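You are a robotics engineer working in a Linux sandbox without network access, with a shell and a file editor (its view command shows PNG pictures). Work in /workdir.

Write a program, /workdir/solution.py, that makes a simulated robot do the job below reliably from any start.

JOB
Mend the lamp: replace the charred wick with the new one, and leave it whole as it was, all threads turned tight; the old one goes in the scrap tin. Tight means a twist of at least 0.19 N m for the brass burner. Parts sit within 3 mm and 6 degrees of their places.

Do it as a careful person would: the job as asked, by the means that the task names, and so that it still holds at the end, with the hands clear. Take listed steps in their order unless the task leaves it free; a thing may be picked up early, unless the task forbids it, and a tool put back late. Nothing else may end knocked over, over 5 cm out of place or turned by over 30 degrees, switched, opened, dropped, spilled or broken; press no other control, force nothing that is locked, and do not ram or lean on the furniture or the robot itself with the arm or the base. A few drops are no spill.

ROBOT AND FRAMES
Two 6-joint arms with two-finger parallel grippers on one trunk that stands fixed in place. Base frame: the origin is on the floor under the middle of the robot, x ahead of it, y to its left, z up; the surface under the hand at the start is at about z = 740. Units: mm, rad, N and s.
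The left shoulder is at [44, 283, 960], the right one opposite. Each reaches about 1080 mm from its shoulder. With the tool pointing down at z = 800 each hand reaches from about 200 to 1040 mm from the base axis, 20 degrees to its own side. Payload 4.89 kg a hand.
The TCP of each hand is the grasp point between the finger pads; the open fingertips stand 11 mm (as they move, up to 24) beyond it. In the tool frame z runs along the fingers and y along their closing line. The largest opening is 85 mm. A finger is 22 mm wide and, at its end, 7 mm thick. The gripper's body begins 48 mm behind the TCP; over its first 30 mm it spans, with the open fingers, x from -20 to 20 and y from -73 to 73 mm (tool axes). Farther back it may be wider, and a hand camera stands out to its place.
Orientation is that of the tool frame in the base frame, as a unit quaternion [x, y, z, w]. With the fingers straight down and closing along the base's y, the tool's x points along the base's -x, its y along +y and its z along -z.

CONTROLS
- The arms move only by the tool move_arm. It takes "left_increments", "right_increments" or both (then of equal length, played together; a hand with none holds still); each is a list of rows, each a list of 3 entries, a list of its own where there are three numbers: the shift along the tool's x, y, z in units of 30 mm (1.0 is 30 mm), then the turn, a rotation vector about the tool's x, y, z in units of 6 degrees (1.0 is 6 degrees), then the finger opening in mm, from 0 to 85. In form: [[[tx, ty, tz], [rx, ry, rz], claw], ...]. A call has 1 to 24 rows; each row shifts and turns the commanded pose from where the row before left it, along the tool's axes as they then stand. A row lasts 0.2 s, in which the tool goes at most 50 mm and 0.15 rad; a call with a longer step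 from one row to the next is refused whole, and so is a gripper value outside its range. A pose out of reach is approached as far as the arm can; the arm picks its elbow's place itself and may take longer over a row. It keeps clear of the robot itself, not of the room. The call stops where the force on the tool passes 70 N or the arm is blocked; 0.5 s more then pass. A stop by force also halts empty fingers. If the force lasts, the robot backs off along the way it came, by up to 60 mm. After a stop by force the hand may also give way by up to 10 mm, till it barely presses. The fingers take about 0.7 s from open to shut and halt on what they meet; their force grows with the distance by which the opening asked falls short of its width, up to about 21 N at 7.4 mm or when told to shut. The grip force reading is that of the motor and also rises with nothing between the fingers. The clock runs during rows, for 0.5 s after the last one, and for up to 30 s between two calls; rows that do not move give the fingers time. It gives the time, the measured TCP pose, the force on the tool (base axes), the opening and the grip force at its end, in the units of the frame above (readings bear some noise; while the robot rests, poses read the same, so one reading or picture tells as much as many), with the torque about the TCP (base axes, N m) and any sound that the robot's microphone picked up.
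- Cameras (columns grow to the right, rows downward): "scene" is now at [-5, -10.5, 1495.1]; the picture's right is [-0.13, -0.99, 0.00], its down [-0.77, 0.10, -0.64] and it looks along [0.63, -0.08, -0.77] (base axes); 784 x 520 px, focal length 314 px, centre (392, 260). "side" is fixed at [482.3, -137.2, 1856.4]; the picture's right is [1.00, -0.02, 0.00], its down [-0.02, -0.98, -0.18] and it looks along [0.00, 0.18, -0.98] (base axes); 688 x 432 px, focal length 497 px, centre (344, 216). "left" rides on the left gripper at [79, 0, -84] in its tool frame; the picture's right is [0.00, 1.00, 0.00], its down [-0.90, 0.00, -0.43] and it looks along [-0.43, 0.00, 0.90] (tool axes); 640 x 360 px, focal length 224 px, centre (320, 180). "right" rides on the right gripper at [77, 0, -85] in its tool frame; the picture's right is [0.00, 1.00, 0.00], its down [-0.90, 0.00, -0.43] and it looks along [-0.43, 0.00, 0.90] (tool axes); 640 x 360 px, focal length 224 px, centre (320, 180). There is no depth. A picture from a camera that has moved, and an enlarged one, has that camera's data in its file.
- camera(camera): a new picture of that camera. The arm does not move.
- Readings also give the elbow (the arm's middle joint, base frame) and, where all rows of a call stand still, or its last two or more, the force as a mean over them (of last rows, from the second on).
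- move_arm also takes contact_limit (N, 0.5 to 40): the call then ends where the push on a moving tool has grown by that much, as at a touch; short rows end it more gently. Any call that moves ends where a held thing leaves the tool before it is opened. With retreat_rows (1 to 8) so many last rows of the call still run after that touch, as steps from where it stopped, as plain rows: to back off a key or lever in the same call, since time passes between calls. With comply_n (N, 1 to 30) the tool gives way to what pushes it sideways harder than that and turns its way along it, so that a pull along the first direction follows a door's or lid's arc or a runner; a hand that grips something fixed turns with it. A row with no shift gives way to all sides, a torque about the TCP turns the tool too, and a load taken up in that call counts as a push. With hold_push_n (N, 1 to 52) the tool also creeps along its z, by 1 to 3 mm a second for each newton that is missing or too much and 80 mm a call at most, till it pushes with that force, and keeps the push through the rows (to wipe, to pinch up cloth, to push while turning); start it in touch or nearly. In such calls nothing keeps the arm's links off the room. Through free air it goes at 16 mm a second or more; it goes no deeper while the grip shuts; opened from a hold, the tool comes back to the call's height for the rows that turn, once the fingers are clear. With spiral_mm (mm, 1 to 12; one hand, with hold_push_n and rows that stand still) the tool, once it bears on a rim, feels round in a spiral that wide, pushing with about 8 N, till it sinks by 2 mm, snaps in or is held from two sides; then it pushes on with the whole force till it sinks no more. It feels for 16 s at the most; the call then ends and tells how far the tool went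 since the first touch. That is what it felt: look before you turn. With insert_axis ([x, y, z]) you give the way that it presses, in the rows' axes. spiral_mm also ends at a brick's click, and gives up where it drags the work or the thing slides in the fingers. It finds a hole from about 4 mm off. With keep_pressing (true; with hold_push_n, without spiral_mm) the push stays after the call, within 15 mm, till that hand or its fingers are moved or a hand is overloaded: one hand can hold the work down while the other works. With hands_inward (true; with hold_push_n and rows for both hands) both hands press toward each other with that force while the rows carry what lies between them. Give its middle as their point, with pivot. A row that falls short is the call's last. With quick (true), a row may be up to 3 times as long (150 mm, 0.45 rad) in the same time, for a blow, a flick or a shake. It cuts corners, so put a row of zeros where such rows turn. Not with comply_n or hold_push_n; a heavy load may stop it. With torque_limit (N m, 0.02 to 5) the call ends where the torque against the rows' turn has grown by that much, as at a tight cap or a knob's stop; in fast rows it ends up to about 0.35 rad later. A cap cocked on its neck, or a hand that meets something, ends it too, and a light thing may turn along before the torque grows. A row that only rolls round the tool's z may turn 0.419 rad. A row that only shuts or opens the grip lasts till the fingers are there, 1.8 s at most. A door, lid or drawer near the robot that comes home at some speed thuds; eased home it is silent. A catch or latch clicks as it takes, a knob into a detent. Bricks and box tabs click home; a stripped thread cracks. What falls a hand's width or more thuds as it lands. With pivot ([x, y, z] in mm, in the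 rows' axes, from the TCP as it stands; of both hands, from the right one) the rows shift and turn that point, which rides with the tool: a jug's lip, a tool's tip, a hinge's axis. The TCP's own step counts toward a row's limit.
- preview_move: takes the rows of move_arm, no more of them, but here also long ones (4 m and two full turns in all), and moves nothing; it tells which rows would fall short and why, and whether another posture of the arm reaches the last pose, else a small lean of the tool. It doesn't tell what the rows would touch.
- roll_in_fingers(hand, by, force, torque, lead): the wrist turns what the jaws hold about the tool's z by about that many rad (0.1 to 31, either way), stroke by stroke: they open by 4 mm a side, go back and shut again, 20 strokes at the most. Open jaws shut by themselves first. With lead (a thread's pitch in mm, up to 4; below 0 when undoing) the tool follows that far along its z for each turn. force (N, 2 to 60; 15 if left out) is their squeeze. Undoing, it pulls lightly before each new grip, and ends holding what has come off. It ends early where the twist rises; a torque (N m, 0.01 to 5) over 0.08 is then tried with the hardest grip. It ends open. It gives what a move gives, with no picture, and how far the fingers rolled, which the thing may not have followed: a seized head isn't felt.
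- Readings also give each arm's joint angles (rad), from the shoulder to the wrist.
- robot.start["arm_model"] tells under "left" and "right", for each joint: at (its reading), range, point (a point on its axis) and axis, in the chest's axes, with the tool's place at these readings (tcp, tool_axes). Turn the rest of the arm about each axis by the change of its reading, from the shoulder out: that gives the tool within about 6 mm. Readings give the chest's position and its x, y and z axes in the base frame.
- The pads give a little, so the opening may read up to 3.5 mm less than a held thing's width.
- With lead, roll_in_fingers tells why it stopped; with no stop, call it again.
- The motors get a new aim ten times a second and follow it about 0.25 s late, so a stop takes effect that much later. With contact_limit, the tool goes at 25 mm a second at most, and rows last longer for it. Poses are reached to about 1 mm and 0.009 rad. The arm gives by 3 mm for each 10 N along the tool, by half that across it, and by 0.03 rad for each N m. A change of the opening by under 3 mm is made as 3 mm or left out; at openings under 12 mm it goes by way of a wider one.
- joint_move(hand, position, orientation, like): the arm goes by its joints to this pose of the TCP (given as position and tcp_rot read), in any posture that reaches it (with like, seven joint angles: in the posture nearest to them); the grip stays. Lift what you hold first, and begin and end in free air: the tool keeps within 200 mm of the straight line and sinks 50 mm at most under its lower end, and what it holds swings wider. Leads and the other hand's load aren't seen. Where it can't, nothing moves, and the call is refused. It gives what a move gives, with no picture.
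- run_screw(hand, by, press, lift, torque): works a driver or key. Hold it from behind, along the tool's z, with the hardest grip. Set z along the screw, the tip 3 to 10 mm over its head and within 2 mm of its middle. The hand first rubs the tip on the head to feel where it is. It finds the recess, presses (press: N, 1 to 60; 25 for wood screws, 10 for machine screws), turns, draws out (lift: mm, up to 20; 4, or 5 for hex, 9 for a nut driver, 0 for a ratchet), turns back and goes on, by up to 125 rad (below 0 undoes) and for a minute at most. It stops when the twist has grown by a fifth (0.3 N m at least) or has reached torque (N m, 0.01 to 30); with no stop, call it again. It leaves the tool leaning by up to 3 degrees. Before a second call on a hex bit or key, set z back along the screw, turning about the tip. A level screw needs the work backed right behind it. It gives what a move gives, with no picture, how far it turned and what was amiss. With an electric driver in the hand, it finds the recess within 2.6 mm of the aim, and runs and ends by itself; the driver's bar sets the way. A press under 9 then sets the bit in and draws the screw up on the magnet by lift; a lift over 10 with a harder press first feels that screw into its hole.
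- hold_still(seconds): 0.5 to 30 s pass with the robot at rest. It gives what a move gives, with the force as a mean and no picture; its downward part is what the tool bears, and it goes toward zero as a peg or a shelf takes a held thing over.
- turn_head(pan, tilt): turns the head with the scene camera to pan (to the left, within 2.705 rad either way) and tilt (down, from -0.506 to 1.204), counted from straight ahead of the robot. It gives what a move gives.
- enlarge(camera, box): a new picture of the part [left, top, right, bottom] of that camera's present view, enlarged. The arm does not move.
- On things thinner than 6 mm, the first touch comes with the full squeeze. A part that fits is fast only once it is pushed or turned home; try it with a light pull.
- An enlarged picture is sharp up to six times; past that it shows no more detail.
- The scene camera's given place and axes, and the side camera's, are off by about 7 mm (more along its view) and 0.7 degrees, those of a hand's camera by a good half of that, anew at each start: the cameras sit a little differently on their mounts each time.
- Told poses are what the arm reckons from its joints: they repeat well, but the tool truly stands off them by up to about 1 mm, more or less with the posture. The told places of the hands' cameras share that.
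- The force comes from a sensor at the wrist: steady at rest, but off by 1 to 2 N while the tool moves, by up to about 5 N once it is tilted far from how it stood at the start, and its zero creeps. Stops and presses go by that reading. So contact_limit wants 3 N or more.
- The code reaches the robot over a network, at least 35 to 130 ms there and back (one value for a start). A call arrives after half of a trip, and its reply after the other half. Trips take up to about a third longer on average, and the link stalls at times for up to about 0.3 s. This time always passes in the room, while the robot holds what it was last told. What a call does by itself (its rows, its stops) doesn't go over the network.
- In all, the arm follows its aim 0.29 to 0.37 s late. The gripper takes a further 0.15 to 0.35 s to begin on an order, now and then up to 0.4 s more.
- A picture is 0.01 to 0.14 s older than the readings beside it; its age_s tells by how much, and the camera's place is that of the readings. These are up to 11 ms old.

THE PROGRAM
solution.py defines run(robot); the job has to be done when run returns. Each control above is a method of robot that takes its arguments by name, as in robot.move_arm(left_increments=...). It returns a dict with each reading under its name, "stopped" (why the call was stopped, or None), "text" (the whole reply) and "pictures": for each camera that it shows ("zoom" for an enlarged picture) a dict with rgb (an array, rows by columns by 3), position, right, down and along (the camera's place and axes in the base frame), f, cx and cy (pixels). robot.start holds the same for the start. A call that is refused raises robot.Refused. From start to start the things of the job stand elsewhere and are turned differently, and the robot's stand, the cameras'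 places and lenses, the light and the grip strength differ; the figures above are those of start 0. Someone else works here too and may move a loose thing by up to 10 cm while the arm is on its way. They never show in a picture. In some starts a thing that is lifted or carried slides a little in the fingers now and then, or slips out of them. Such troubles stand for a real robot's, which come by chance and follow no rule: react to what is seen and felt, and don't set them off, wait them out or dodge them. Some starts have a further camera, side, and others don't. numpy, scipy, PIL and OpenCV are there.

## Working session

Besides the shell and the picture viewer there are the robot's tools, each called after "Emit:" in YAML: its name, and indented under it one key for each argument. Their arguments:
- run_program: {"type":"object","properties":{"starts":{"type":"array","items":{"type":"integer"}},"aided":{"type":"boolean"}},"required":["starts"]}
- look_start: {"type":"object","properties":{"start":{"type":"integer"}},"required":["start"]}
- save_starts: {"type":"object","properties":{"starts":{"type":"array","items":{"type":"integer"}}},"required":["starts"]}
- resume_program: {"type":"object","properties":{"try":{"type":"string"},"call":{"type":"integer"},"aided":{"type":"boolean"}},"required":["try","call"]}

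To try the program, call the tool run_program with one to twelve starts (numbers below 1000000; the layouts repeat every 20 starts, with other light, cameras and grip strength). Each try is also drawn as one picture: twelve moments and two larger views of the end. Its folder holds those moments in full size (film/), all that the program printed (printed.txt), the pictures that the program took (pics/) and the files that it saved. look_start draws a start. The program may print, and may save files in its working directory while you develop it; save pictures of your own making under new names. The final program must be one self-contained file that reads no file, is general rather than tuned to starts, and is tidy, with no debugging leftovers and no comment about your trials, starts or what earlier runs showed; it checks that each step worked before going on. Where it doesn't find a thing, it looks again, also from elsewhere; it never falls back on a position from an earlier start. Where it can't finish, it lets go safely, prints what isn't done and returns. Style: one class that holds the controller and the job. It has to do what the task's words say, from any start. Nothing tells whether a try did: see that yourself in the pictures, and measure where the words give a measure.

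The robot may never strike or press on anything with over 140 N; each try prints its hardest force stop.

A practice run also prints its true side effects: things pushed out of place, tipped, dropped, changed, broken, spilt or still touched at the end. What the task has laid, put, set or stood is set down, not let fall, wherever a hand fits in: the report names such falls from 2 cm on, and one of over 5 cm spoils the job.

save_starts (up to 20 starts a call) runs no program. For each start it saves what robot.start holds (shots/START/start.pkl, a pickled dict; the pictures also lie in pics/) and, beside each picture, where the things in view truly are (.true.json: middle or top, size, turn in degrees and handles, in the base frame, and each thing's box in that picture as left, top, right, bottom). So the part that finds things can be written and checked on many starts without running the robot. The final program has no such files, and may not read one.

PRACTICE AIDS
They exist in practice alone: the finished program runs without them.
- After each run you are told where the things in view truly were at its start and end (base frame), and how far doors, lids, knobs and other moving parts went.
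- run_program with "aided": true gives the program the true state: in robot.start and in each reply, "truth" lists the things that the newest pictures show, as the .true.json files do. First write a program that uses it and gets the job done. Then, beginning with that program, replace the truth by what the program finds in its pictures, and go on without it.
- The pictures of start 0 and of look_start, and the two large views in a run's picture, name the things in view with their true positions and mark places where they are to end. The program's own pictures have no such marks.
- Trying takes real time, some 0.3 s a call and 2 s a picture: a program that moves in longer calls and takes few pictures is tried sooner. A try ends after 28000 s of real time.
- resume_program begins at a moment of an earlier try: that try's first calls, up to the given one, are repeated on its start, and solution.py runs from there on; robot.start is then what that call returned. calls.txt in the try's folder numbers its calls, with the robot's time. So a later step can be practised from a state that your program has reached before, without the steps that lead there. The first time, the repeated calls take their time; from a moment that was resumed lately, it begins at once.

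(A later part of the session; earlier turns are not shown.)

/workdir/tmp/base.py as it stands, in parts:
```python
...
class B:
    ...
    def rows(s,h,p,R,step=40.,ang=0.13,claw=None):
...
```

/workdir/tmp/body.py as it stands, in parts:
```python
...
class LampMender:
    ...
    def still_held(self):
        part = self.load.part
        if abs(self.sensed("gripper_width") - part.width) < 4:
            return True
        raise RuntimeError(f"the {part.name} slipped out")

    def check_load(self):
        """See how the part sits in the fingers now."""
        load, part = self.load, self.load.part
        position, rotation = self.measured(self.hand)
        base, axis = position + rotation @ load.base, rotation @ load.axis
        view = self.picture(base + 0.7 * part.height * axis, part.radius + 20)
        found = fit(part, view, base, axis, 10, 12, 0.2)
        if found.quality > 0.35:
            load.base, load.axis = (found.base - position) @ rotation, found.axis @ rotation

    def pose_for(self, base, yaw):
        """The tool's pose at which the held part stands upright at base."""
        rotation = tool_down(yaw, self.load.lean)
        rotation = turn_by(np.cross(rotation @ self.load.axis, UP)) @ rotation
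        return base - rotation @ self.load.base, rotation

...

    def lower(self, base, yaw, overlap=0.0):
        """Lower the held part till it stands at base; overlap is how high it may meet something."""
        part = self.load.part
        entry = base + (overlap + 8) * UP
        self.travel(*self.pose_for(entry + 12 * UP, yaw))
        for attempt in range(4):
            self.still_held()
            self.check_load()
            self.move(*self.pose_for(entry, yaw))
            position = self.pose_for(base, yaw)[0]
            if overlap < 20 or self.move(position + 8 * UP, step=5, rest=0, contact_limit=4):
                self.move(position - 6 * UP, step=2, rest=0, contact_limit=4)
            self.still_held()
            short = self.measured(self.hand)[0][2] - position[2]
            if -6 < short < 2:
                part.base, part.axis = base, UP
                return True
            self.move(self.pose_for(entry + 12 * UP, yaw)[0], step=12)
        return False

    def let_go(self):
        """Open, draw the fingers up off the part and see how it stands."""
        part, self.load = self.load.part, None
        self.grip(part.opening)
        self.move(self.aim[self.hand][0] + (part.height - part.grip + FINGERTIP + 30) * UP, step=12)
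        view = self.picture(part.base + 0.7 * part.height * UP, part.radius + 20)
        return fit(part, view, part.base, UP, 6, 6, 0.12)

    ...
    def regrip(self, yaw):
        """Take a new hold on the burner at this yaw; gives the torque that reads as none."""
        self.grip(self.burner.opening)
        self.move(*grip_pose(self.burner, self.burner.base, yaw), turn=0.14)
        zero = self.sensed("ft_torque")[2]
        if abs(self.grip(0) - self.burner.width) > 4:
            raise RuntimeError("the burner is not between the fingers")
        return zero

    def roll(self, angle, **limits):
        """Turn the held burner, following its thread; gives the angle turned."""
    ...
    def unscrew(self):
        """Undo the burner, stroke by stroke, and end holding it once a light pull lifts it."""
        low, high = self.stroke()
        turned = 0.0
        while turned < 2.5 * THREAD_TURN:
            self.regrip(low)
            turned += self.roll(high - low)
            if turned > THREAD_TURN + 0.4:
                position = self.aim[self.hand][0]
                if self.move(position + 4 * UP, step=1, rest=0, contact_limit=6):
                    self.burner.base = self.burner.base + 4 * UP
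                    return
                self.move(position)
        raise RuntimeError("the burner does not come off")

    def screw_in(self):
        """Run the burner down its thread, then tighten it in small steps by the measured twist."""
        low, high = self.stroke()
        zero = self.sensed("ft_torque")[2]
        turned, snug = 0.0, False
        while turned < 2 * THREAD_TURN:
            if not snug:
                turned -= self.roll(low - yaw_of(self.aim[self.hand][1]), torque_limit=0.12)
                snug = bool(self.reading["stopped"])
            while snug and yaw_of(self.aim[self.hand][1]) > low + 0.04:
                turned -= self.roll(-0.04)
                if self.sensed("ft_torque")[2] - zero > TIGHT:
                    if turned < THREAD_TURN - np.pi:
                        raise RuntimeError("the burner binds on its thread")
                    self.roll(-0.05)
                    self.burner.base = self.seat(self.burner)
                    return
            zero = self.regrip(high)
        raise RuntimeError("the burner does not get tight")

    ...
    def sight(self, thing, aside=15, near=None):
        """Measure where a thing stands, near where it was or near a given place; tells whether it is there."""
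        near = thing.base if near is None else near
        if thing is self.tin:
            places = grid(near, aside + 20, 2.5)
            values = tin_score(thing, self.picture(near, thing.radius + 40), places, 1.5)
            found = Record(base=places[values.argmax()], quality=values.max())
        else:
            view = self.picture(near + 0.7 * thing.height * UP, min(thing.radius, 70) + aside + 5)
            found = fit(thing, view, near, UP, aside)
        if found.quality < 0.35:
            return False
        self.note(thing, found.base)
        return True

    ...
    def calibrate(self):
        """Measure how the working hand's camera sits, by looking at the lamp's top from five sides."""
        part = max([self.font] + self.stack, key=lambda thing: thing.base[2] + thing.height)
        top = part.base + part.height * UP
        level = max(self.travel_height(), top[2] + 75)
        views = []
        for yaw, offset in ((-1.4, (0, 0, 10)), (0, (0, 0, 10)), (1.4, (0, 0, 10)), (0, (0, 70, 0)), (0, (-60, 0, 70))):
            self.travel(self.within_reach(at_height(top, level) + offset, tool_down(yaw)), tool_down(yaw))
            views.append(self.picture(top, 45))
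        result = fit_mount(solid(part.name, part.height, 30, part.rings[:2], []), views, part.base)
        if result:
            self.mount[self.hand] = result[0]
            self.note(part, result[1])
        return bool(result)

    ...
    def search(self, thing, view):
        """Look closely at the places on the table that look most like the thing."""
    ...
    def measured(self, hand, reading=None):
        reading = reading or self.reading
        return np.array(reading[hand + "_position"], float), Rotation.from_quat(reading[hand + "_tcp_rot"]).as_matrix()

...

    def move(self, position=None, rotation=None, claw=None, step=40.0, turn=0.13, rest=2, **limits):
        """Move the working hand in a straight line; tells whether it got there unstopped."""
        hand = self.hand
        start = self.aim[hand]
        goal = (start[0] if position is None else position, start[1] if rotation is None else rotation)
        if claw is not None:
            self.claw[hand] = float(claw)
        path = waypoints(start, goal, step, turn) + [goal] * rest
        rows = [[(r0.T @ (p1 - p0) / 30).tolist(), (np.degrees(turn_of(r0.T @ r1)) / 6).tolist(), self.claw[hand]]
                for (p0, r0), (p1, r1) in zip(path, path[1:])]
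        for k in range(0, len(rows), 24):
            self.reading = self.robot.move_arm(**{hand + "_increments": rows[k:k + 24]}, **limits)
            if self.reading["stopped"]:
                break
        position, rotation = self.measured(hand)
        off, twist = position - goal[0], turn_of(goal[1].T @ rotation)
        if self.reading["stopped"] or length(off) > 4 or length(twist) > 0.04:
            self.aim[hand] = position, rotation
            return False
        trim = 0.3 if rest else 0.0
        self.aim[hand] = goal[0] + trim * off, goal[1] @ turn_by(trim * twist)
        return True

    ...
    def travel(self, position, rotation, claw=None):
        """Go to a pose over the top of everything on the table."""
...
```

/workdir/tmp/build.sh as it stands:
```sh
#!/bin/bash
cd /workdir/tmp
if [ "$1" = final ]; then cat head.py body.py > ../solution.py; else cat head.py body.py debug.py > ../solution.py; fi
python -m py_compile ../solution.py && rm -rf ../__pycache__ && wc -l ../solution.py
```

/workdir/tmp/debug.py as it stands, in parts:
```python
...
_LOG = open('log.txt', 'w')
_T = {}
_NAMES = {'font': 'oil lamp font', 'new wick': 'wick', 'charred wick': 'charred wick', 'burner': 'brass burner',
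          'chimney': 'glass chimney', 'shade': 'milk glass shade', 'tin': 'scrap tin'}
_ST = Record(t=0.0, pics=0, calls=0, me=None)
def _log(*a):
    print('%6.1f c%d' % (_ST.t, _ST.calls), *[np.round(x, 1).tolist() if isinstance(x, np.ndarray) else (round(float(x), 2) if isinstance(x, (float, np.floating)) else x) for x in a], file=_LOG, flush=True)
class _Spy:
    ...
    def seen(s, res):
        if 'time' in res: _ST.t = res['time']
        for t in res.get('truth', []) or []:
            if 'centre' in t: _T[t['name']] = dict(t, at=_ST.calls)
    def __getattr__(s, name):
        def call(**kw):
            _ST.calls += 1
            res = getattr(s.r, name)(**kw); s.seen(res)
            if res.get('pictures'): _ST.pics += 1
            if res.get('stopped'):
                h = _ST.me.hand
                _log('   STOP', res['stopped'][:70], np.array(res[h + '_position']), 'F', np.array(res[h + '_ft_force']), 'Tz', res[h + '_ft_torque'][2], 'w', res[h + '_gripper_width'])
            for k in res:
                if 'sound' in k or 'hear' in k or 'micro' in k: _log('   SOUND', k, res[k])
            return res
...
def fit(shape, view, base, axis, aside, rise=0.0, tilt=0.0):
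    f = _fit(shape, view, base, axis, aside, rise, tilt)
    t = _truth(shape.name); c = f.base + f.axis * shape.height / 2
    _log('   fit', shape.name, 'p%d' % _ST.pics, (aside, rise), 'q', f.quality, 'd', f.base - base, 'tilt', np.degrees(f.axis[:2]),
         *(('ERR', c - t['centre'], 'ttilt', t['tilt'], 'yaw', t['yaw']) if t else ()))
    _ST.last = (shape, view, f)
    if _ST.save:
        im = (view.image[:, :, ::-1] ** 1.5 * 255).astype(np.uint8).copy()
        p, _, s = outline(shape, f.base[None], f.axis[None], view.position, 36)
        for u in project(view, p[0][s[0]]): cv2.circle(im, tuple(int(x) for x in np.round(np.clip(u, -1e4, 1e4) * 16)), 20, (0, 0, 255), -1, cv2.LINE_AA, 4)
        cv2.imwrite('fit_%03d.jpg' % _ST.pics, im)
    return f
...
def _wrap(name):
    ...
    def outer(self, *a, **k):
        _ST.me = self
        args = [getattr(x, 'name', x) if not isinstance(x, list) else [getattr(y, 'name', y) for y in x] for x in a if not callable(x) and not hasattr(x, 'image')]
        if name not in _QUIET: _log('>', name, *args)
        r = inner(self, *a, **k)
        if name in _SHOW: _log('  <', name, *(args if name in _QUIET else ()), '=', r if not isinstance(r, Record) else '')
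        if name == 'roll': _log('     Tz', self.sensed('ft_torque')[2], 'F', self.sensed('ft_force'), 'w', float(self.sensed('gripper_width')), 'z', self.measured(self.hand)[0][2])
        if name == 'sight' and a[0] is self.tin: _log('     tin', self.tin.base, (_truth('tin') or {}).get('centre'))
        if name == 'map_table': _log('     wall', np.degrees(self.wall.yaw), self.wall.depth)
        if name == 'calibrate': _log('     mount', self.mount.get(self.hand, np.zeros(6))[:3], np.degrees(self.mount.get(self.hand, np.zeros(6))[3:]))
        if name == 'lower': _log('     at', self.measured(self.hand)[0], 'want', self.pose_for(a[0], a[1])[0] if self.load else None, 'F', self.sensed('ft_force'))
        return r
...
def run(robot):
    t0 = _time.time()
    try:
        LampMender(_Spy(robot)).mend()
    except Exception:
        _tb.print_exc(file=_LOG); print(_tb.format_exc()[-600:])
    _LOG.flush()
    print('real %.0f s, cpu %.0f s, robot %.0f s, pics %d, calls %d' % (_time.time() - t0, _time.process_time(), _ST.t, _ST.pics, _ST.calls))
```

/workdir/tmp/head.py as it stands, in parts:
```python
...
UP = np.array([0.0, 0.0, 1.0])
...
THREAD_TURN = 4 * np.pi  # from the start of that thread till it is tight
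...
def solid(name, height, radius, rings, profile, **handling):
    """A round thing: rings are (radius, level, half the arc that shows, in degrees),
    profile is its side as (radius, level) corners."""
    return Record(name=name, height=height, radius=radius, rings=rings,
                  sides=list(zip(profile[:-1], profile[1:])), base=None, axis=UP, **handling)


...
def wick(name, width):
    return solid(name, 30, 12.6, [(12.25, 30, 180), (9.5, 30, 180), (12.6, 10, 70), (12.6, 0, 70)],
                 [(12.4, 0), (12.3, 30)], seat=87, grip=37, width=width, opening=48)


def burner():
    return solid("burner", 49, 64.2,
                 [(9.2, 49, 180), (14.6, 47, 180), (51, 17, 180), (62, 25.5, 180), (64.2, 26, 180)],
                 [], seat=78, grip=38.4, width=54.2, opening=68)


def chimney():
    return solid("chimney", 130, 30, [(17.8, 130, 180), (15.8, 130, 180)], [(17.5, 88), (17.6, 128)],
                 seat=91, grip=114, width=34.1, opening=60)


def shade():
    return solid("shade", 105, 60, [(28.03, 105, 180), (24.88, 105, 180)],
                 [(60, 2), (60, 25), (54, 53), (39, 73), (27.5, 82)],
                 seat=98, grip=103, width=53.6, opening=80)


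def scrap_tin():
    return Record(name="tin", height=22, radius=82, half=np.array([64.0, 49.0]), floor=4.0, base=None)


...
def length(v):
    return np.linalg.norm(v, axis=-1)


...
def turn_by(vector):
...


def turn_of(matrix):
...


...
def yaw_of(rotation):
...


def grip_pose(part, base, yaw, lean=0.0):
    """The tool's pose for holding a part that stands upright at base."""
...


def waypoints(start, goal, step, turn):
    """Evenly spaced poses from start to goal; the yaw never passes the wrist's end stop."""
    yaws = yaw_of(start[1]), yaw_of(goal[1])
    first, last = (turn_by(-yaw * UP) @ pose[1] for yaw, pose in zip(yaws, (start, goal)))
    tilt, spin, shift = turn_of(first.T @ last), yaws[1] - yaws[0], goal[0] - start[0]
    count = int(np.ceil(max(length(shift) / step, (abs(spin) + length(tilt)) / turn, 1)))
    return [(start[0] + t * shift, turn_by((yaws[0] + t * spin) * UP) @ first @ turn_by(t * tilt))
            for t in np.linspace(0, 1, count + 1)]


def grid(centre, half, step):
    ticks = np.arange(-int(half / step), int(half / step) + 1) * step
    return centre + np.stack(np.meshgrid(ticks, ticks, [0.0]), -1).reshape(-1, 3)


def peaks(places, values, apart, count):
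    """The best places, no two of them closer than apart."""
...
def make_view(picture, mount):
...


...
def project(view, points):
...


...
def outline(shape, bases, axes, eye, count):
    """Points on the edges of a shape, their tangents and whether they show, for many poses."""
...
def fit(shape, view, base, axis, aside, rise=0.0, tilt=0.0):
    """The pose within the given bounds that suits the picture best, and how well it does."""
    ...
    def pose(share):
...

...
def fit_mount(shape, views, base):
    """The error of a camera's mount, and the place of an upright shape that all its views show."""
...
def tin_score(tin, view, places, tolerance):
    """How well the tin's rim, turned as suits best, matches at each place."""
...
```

Emit:
run_program:
  starts: [6]
  aided: true

```text
start 6: the program ran to its end; ended at 46 s after 22 calls; force stops 0; side effects: none; picture: runs/014_start6/film.png
truly, at the start (base frame, mm): oil lamp font middle [576.0, 54.0, 797.0], turned -112.0 degrees; wick middle [685.0, 230.0, 755.0], turned -82.0 degrees; glass chimney middle [576.0, 54.0, 896.0], turned -112.0 degrees; milk glass shade middle [576.0, 54.0, 890.0], turned -112.0 degrees; brass burner middle [576.0, 54.0, 842.0], turned -112.0 degrees; scrap tin top [550.0, -133.0, 744.0], turned -39.0 degrees; scrap tin middle [550.0, -133.0, 751.0], turned -39.0 degrees
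truly, at the end (base frame, mm): oil lamp font middle [576.0, 54.0, 797.0], turned -112.0 degrees; wick middle [685.0, 230.0, 755.0], turned -82.0 degrees; glass chimney middle [576.0, 54.0, 896.0], turned -112.0 degrees; milk glass shade middle [576.0, 54.0, 890.0], turned -112.0 degrees; brass burner middle [576.0, 54.0, 842.0], turned -112.0 degrees; scrap tin top [550.0, -133.0, 744.0], turned -39.0 degrees; scrap tin middle [550.0, -133.0, 751.0], turned -39.0 degrees; lamp leaflet middle [874.0, 159.0, 873.0], turned -90.0 degrees
go 2.5 [0.  0.4 0.3] [2. 2. 0.] [-0.1  0.2  0.2] None
24x0.04 up 8.0 [0.1 0.6 0.3] [-2.  0.  0.] [0.1 0.2 0.6] None
10x0.1 up 10.7 [0.1 0.6 1.2] [-2.  0.  0.] [-0.2 -0.2  0.2] None
back 11.6 [-0.1  0.5 -0.8] [0. 0. 0.] [ 0.2 -0.2  0.3] None
roll -1.57 0 0.13 14.9 [ 0.   0.5 -0.4] [-1.4  1.4 -2.2] [ 0.3 -0.3 -0.1] None
roll 1.57 1 0.13 21.3 [ 0.5  0.3 -1.7] [0.  2.8 2.2] [ 0.  -0.2 -0.2] None
roll -1.57 1 0.4 23.7 [ 0.4  0.3 -1.8] [-1.4  1.4 -0.8] [ 0.2 -0.1  0. ] None
roll 1.57 2 0.3 26.6 [ 0.5  0.1 -2. ] [1.4 1.4 2.2] [-0.1 -0.2  0. ] None
roll -1.57 2 0.4 29.1 [ 0.4  0.2 -1.5] [-4.2  1.4  2. ] [ 0.1 -0.3  0.2] None
roll 0 2 0.4 30.6 [ 0.2  0.2 -1.6] [-2. -4.  0.] [-0.1 -0.2  0.3] None
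roll+shift 32.1 [ 0.2 -0.5 -1.5] [ 2.8 -0.1  1.5] [ 0.  -0.2  0.3] None
go 35.2 [ 0.6  0.2 -2.2] [ 0. -4.  6.] [ 0.1 -0.5  0.1] None
[0.5, 0, 0] 36.1 [ 0.1  0.2 -2.2] [ 0. -4.  4.] [ 0.1 -0.3  0.2] None
[0.5, 0.5, 0] 37.0 [ 0.1 -0.3 -2.2] [ 0. -4.  4.] [ 0.1 -0.3  0.1] None
[0, 0.5, 0] 37.9 [-0.1  0.3 -1.9] [ 0. -4.  4.] [ 0.2 -0.2  0.3] None
[0, 0, 0] 38.8 [-0.2  0.7 -2. ] [ 0. -4.  4.] [ 0.1 -0.1  0.1] None
[1, 0, 0] 39.7 [-0.6  0.3 -2. ] [ 0. -4.  4.] [-0.2 -0.3  0.2] None
[-1, 0, 0] 40.6 [-0.2  0.2 -0.9] [ 0. -4.  4.] [ 0.4 -0.3 -0.1] None
[0, 0, -20] 42.3 [ 0.6  0.  -1.4] [ 0. -4.  4.] [ 0.3 -0.4  0.7] None
[0, 0, -40] 43.8 [ 0.5  0.4 -1.4] [ 0. -4.  4.] [ 0.2 -0.4  0.4] None
[0, 0, 0] 46.1 [ 0.2  0.3 -1.5] [ 0. -4.  4.] [ 0.  -0.1  0.1] None
```

```bash
cd /workdir/tmp; cat > ed.py <<'EOF'
import re
def sub(f,a,b,n=1):
    s=open(f).read()
    assert s.count(a)>=1,('missing',a[:60])
    assert n==0 or s.count(a)==n,('count',s.count(a),a[:60])
    open(f,'w').write(s.replace(a,b))
def func(f,name,new):
    """replace a function or method (up to the next def / section at the same indent)"""
    s=open(f).read()
    m=re.search(r'^( *)def '+name+r'\(',s,re.M); ind=m[1]
    e=re.search(r'\n\n+(?='+ind+r'(def |# ---|class )|\S)' if ind else r'\n\n\n',s[m.start():])
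    end=m.start()+e.start() if e else len(s)
    if new.strip(): s=s[:m.start()]+new.strip('\n')+s[end:]
    else: s=s[:m.start()]+s[m.start()+e.end():]
    open(f,'w').write(s)
EOF
python - <<'EOF'
from ed import *
H,B='head.py','body.py'
func(H,'waypoints','''
def waypoints(start, goal, step, turn):
    """Poses from start to goal; the yaw never passes the wrist's end stop."""
    yaws = yaw_of(start[1]), yaw_of(goal[1])
    first, last = (turn_by(-yaw * UP) @ pose[1] for yaw, pose in zip(yaws, (start, goal)))
    shift, spin, tilt = goal[0] - start[0], yaws[1] - yaws[0], turn_of(first.T @ last)
    count = int(np.ceil(max(length(shift) / step, (abs(spin) + length(tilt)) / turn, 1)))

    def shares(size, least):
        # The arm ignores very small steps, so a small change is made in fewer rows.
        steps = np.clip(size // least, 1, count)
        return np.ceil(np.arange(count + 1) * steps / count) / steps

    return [(start[0] + a * shift, turn_by((yaws[0] + b * spin) * UP) @ first @ turn_by(c * tilt))
            for a, b, c in zip(shares(length(shift), 0.15), shares(abs(spin), 0.01), shares(length(tilt), 0.01))]
''')
sub(H,'''[(9.2, 49, 180), (14.6, 47, 180), (51, 17, 180), (62, 25.5, 180), (64.2, 26, 180)]''','''[(9.0, 49, 180), (14.6, 47, 180), (50.8, 17, 180), (62, 26, 180), (64.4, 26, 180)]''')
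sub(H,'''[(17.8, 130, 180), (15.8, 130, 180)], [(17.5, 88), (17.6, 128)],
                 seat''','''[(17.8, 130, 180), (15.75, 130, 180), (29.8, 45, 80), (22.5, 0, 45)],
                 [(17.7, 88), (17.7, 128)], seat''')
sub(H,'''[(28.03, 105, 180), (24.88, 105, 180)],
                 [(60, 2), (60, 25), (54, 53), (39, 73), (27.5, 82)],''','''[(28.03, 105, 180), (24.88, 105, 180), (60.5, 25, 75)],
                 [(60.5, 25), (54.5, 53), (39, 73), (27.5, 82)],''')
func(B,'picture','''
    def picture(self):
        mount = self.mount.get(self.hand, np.zeros(6))
        return make_view(self.robot.camera(camera=self.hand)["pictures"][self.hand], mount)

    def close_up(self, thing, base, axis, margin):
        """A view from the working hand, enlarged to show a thing at this pose with a margin round it."""
        hand, start = self.hand, self.robot.start
        mount = self.mount.get(hand, np.zeros(6))
        view = make_view(start["pictures"][hand], mount)
        (p0, r0), (p1, r1) = self.measured(hand, start), self.measured(hand)
        view.position, view.axes = p1 + r1 @ r0.T @ (view.position - p0), r1 @ r0.T @ view.axes
        points = outline(thing, base[None], axis[None], view.position, 24)[0][0]
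        pixels, size = project(view, points), np.array(view.image.shape[1::-1])
        border = margin * view.f / length(points - view.position).mean()
        half = np.clip(np.ptp(pixels, axis=0) / 2 + border, 30, size / 2)
        centre = np.clip((pixels.min(0) + pixels.max(0)) / 2, half, size - half)
        box = np.r_[centre - half, centre + half].astype(int).tolist()
        return make_view(self.robot.enlarge(camera=hand, box=box)["pictures"]["zoom"], mount)
''')
sub(H,'''    return Record(name="tin", height=22, radius=82, half=np.array([64.0, 49.0]), floor=4.0, base=None)''',
'''    return solid("tin", 22, 82, [(82, 22, 180)], [], half=np.array([64.0, 49.0]), floor=4.0)''')
sub(B,'''        view = self.picture(base + 0.7 * part.height * axis, part.radius + 20)
        found = fit(part, view, base, axis, 10, 12, 0.2)''','''        found = fit(part, self.close_up(part, base, axis, 12), base, axis, 10, 12, 0.2)''')
sub(B,'''        view = self.picture(part.base + 0.7 * part.height * UP, part.radius + 20)
        return fit(part, view, part.base, UP, 6, 6, 0.12)''','''        return fit(part, self.close_up(part, part.base, UP, 10), part.base, UP, 6, 6, 0.12)''')
sub(B,'''        if thing is self.tin:
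            places = grid(near, aside + 20, 2.5)
            values = tin_score(thing, self.picture(near, thing.radius + 40), places, 1.5)''','''        view = self.close_up(thing, near, UP, aside + 4)
        if thing is self.tin:
            places = grid(near, aside + 20, 2.5)
            values = tin_score(thing, view, places, 1.5)''')
sub(B,'''            view = self.picture(near + 0.7 * thing.height * UP, min(thing.radius, 70) + aside + 5)
''','')
sub(B,'''        part = max([self.font] + self.stack, key=lambda thing: thing.base[2] + thing.height)
''','''        part = ([self.font] + self.stack)[-1]
        rim = solid(part.name, part.height, 30, part.rings[:2], [])
''')
sub(B,'''views.append(self.picture(top, 45))''','''views.append(self.close_up(rim, part.base, UP, 16))''')
sub(B,'''fit_mount(solid(part.name, part.height, 30, part.rings[:2], []), views, part.base)''','''fit_mount(rim, views, part.base)''')
func(B,'lower','''
    def lower(self, base, yaw, overlap=0.0):
        """Lower the held part till it stands at base; overlap is how high it may meet something."""
        part = self.load.part
        entry = base + (overlap + 8) * UP
        self.travel(*self.pose_for(entry + 6 * UP, yaw))
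        for x, y in ((0, 0), (0, 0), (1, 0), (-1, 0), (0, 1), (0, -1)):
            self.still_held()
            self.check_load()
            nudge = turn_by(yaw * UP) @ [x, y, 0] * part.play
            self.move(*self.pose_for(entry + nudge, yaw), rest=0)
            position = self.pose_for(base + nudge, yaw)[0]
            if overlap < 50 or self.move(position + 14 * UP, step=5, rest=0, contact_limit=4):
                self.move(position - 6 * UP, step=2.5, rest=0, contact_limit=6 if overlap else 4)
            self.still_held()
            if self.measured(self.hand)[0][2] < position[2] + 2:
                part.base, part.axis = base, UP
                return True
            self.move(self.pose_for(entry + nudge, yaw)[0], step=12)
        return False
''')
sub(H,'seat=87, grip=37, width=width, opening=48','seat=87, play=1.0, grip=37, width=width, opening=48')
sub(H,'seat=78, grip','seat=78, play=1.5, grip'); sub(H,'seat=91, grip','seat=91, play=2.0, grip'); sub(H,'seat=98, grip','seat=98, play=2.0, grip')
sub(B,'''self.move(*grip_pose(self.burner, self.burner.base, yaw), turn=0.14)''','''self.move(*grip_pose(self.burner, self.burner.base, yaw), turn=0.4, rest=1)''')
sub(B,'''turned += self.roll(high - low)''','''turned += self.roll(high - low, turn=0.3 if turned else 0.15)''')
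sub(B,'''turned -= self.roll(low - yaw_of(self.aim[self.hand][1]), torque_limit=0.12)''','''pace = 0.3 if turned + high - low < THREAD_TURN - 0.7 else 0.13
                turned -= self.roll(low - yaw_of(self.aim[self.hand][1]), turn=pace, torque_limit=0.12)''')
sub(B,'turn=0.13, rest=2','turn=0.14, rest=1'); sub(B,'step=40.0','step=45.0')
D='debug.py'
sub(D,'''            if 'centre' in t: _T[t['name']] = dict(t, at=_ST.calls)''','''            if 'centre' in t:
                o = _T.get(t['name']); me = _ST.me
                held = me and me.load and _NAMES[me.load.part.name] == t['name']
                if o and not held and not o['held'] and (length(np.subtract(o['centre'], t['centre'])) > 5 or abs(o['tilt'] - t['tilt']) > 3):
                    _log('   MOVED', t['name'], o['centre'], '->', t['centre'], 'tilt', t['tilt'], 'since c%d' % o['at'])
                _T[t['name']] = dict(t, at=_ST.calls, held=held)
        if _ST.me and _ST.me.load and _NAMES[_ST.me.load.part.name] in _T: _T[_NAMES[_ST.me.load.part.name]]['held'] = True''')
sub(D,'''    _ST.last = (shape, view, f)
''','''    _FITS.append(dict(name=shape.name, pic=_ST.pics, call=_ST.calls, base=base, axis=axis, spread=(aside, rise, tilt), found=vars(f), truth=t,
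                      position=view.position, axes=view.axes, held=bool(_ST.me.load)))
''')
sub(D,"_T = {}\n","_T = {}\n_FITS = []\n")
sub(D,"    _LOG.flush()\n","    _LOG.flush()\n    import pickle; pickle.dump(_FITS, open('fits.pkl', 'wb'))\n")
sub(D,"res['stopped'][:70]","res['stopped'].replace('the force on the tool changed by as much as was asked', 'touch').replace('stopped in ', '')[:110]")
sub(D,"        if name not in _QUIET: _log","        if name == 'withdraw': self.picture(); self.robot.camera(camera='scene'); _log('     T', {k: (v['centre'], v['tilt']) for k, v in _T.items() if k in _NAMES.values()})\n        if name not in _QUIET: _log")
EOF
./build.sh
```

```text
1011 ../solution.py
```

Emit:
run_program:
  starts: [0,1,2,3,4,5]
  aided: true

```text
start 0: the program ran to its end; ended at 343 s after 213 calls; force stops 0; side effects: none; picture: runs/015_start0/film.png
truly, at the start (base frame, mm): oil lamp font middle [538.0, -63.0, 797.0], turned -9.0 degrees; wick middle [459.0, 134.0, 755.0], turned -170.0 degrees; glass chimney middle [538.0, -63.0, 896.0], turned -9.0 degrees; milk glass shade middle [538.0, -63.0, 890.0], turned -9.0 degrees; brass burner middle [538.0, -63.0, 842.0], turned -9.0 degrees; scrap tin top [676.0, -242.0, 744.0], turned -119.0 degrees; scrap tin middle [676.0, -242.0, 751.0], turned -119.0 degrees; tree leaflet middle [876.0, -219.0, 873.0], turned 90.0 degrees; scrolled arm middle [633.0, -557.0, 781.0], turned 0.0 degrees; brass stem middle [495.0, -530.0, 762.0], turned -90.0 degrees; scrolled arm middle [633.0, -599.0, 781.0], turned 0.0 degrees; lamp leaflet middle [874.0, 209.0, 873.0], turned -90.0 degrees; scrolled arm middle [633.0, -641.0, 781.0], turned 0.0 degrees; slotted rail middle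 [627.0, -620.0, 757.0], turned -90.0 degrees; ruby bead middle [495.0, -597.0, 754.0], turned -90.0 degrees
truly, at the end (base frame, mm): oil lamp font middle [539.0, -62.0, 797.0], turned -12.0 degrees; wick middle [540.0, -62.0, 842.0], turned -171.0 degrees; glass chimney middle [539.0, -61.0, 896.0], turned -10.0 degrees; milk glass shade middle [540.0, -61.0, 891.0], turned -13.0 degrees; brass burner middle [539.0, -62.0, 843.0], turned 92.0 degrees; charred wick middle [676.0, -241.0, 759.0], turned -11.0 degrees; scrap tin top [676.0, -242.0, 744.0], turned -119.0 degrees; scrap tin middle [676.0, -242.0, 751.0], turned -119.0 degrees
The lamp is mended.
real 560 s, cpu 17 s, robot 343 s, pics 57, calls 213

start 1: the program ran to its end; ended at 68 s after 47 calls; force stops 0; side effects: none; picture: runs/015_start1/film.png
truly, at the start (base frame, mm): oil lamp font middle [754.0, 270.0, 797.0], turned -81.0 degrees; wick middle [866.0, 409.0, 755.0], turned 35.0 degrees; glass chimney middle [754.0, 270.0, 896.0], turned -81.0 degrees; milk glass shade middle [754.0, 270.0, 890.0], turned -81.0 degrees; brass burner middle [754.0, 270.0, 842.0], turned -81.0 degrees; scrap tin top [727.0, 39.0, 744.0], turned 169.0 degrees
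truly, at the end (base frame, mm): oil lamp font middle [754.0, 270.0, 797.0], turned -81.0 degrees; wick middle [866.0, 409.0, 755.0], turned 35.0 degrees; glass chimney middle [642.0, 160.0, 766.0], turned -67.0 degrees; milk glass shade middle [705.0, 475.0, 792.0], turned -81.0 degrees; brass burner middle [754.0, 270.0, 842.0], turned -81.0 degrees; charred wick middle [754.0, 270.0, 842.0], turned -81.0 degrees; scrap tin top [727.0, 38.0, 744.0], turned 169.0 degrees; scrap tin middle [727.0, 38.0, 751.0], turned 169.0 degrees
Stopped: the chimney slipped out. Not done: take off the chimney; unscrew the burner; put the charred wick in the tin; fit the new wick; screw the burner tight; put on the chimney; put on the shade.
real 112 s, cpu 7 s, robot 68 s, pics 20, calls 47

start 2: the program ran to its end; ended at 371 s after 232 calls; force stops 0; side effects: none; picture: runs/015_start2/film.png
truly, at the start (base frame, mm): oil lamp font middle [685.0, 79.0, 797.0], turned -36.0 degrees; wick middle [484.0, 110.0, 755.0], turned 130.0 degrees; glass chimney middle [685.0, 79.0, 896.0], turned -36.0 degrees; milk glass shade middle [685.0, 79.0, 890.0], turned -36.0 degrees; brass burner middle [685.0, 79.0, 842.0], turned -36.0 degrees; scrap tin top [853.0, -109.0, 744.0], turned -22.0 degrees; lamp leaflet middle [718.0, 377.0, 873.0], turned -45.0 degrees
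truly, at the end (base frame, mm): oil lamp font middle [686.0, 81.0, 797.0], turned -35.0 degrees; wick middle [686.0, 81.0, 842.0], turned 67.0 degrees; glass chimney middle [686.0, 80.0, 896.0], turned -36.0 degrees; milk glass shade middle [686.0, 81.0, 891.0], turned -35.0 degrees; brass burner middle [686.0, 81.0, 843.0], turned 58.0 degrees; charred wick middle [852.0, -109.0, 759.0], turned -34.0 degrees; scrap tin top [853.0, -109.0, 744.0], turned -22.0 degrees; lamp leaflet middle [718.0, 377.0, 873.0], turned -45.0 degrees; scrap tin middle [853.0, -109.0, 751.0], turned -22.0 degrees; tree leaflet middle [1022.0, 76.0, 873.0], turned 135.0 degrees
The lamp is mended.
real 600 s, cpu 19 s, robot 371 s, pics 65, calls 232

start 3: the program ran to its end; ended at 338 s after 206 calls; force stops 0; side effects: none; picture: runs/015_start3/film.png
truly, at the start (base frame, mm): oil lamp font middle [659.0, 200.0, 797.0], turned -103.0 degrees; wick middle [619.0, 341.0, 755.0], turned -64.0 degrees; glass chimney middle [659.0, 200.0, 896.0], turned -103.0 degrees; milk glass shade middle [659.0, 200.0, 890.0], turned -103.0 degrees; brass burner middle [659.0, 200.0, 842.0], turned -103.0 degrees; scrap tin top [630.0, -193.0, 744.0], turned -77.0 degrees; scrap tin middle [630.0, -193.0, 751.0], turned -77.0 degrees
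truly, at the end (base frame, mm): oil lamp font middle [659.0, 201.0, 797.0], turned -103.0 degrees; wick middle [659.0, 201.0, 842.0], turned -68.0 degrees; glass chimney middle [659.0, 200.0, 896.0], turned -104.0 degrees; milk glass shade middle [659.0, 201.0, 891.0], turned -103.0 degrees; brass burner middle [659.0, 201.0, 843.0], turned -10.0 degrees; charred wick middle [629.0, -195.0, 759.0], turned -103.0 degrees; scrap tin top [630.0, -193.0, 744.0], turned -77.0 degrees; lamp leaflet middle [974.0, 309.0, 873.0], turned -90.0 degrees; brass stem middle [595.0, -430.0, 762.0], turned -90.0 degrees; ruby bead middle [595.0, -497.0, 754.0], turned -90.0 degrees
The lamp is mended.
real 556 s, cpu 16 s, robot 338 s, pics 57, calls 206

start 4: the program ran to its end; ended at 211 s after 140 calls; force stops 0; side effects: none; picture: runs/015_start4/film.png
truly, at the start (base frame, mm): oil lamp font middle [804.0, 82.0, 797.0], turned -45.0 degrees; wick middle [601.0, -14.0, 755.0], turned -121.0 degrees; glass chimney middle [804.0, 82.0, 896.0], turned -45.0 degrees; milk glass shade middle [804.0, 82.0, 890.0], turned -45.0 degrees; brass burner middle [804.0, 82.0, 842.0], turned -45.0 degrees; scrap tin top [729.0, -89.0, 744.0], turned 13.0 degrees; scrap tin middle [729.0, -89.0, 751.0], turned 13.0 degrees
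truly, at the end (base frame, mm): oil lamp font middle [804.0, 82.0, 797.0], turned -45.0 degrees; wick middle [804.0, 82.0, 842.0], turned -121.0 degrees; glass chimney middle [624.0, 123.0, 805.0], turned -45.0 degrees; milk glass shade middle [727.0, 281.0, 792.0], turned -45.0 degrees; brass burner middle [824.0, 196.0, 764.0], turned 91.0 degrees; charred wick middle [730.0, -88.0, 759.0], turned -45.0 degrees; scrap tin top [729.0, -89.0, 744.0], turned 13.0 degrees; lamp leaflet middle [1024.0, 209.0, 873.0], turned -90.0 degrees; scrap tin middle [729.0, -89.0, 751.0], turned 13.0 degrees
Stopped: the burner slipped out. Not done: screw the burner tight; put on the chimney; put on the shade.
real 356 s, cpu 12 s, robot 211 s, pics 43, calls 140

start 5: the program ran to its end; ended at 65 s after 46 calls; force stops 0; side effects: none; picture: runs/015_start5/film.png
truly, at the start (base frame, mm): oil lamp font middle [655.0, 243.0, 797.0], turned -135.0 degrees; wick middle [739.0, 355.0, 755.0], turned -106.0 degrees; glass chimney middle [655.0, 243.0, 896.0], turned -135.0 degrees; milk glass shade middle [655.0, 243.0, 890.0], turned -135.0 degrees; brass burner middle [655.0, 243.0, 842.0], turned -135.0 degrees; scrap tin top [703.0, -97.0, 744.0], turned -108.0 degrees
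truly, at the end (base frame, mm): oil lamp font middle [655.0, 243.0, 797.0], turned -135.0 degrees; wick middle [739.0, 355.0, 755.0], turned -106.0 degrees; glass chimney middle [655.0, 243.0, 896.0], turned -137.0 degrees; milk glass shade middle [591.0, 432.0, 792.0], turned -135.0 degrees; brass burner middle [655.0, 243.0, 842.0], turned -135.0 degrees; charred wick middle [655.0, 243.0, 842.0], turned -135.0 degrees; scrap tin top [703.0, -97.0, 744.0], turned -108.0 degrees; lamp leaflet middle [958.0, 311.0, 873.0], turned -90.0 degrees; brass stem middle [595.0, -430.0, 762.0], turned -90.0 degrees; ruby bead middle [595.0, -497.0, 754.0], turned -90.0 degrees
Stopped: the chimney slipped out. Not done: take off the chimney; unscrew the burner; put the charred wick in the tin; fit the new wick; screw the burner tight; put on the chimney; put on the shade.
real 119 s, cpu 6 s, robot 65 s, pics 20, calls 46
```

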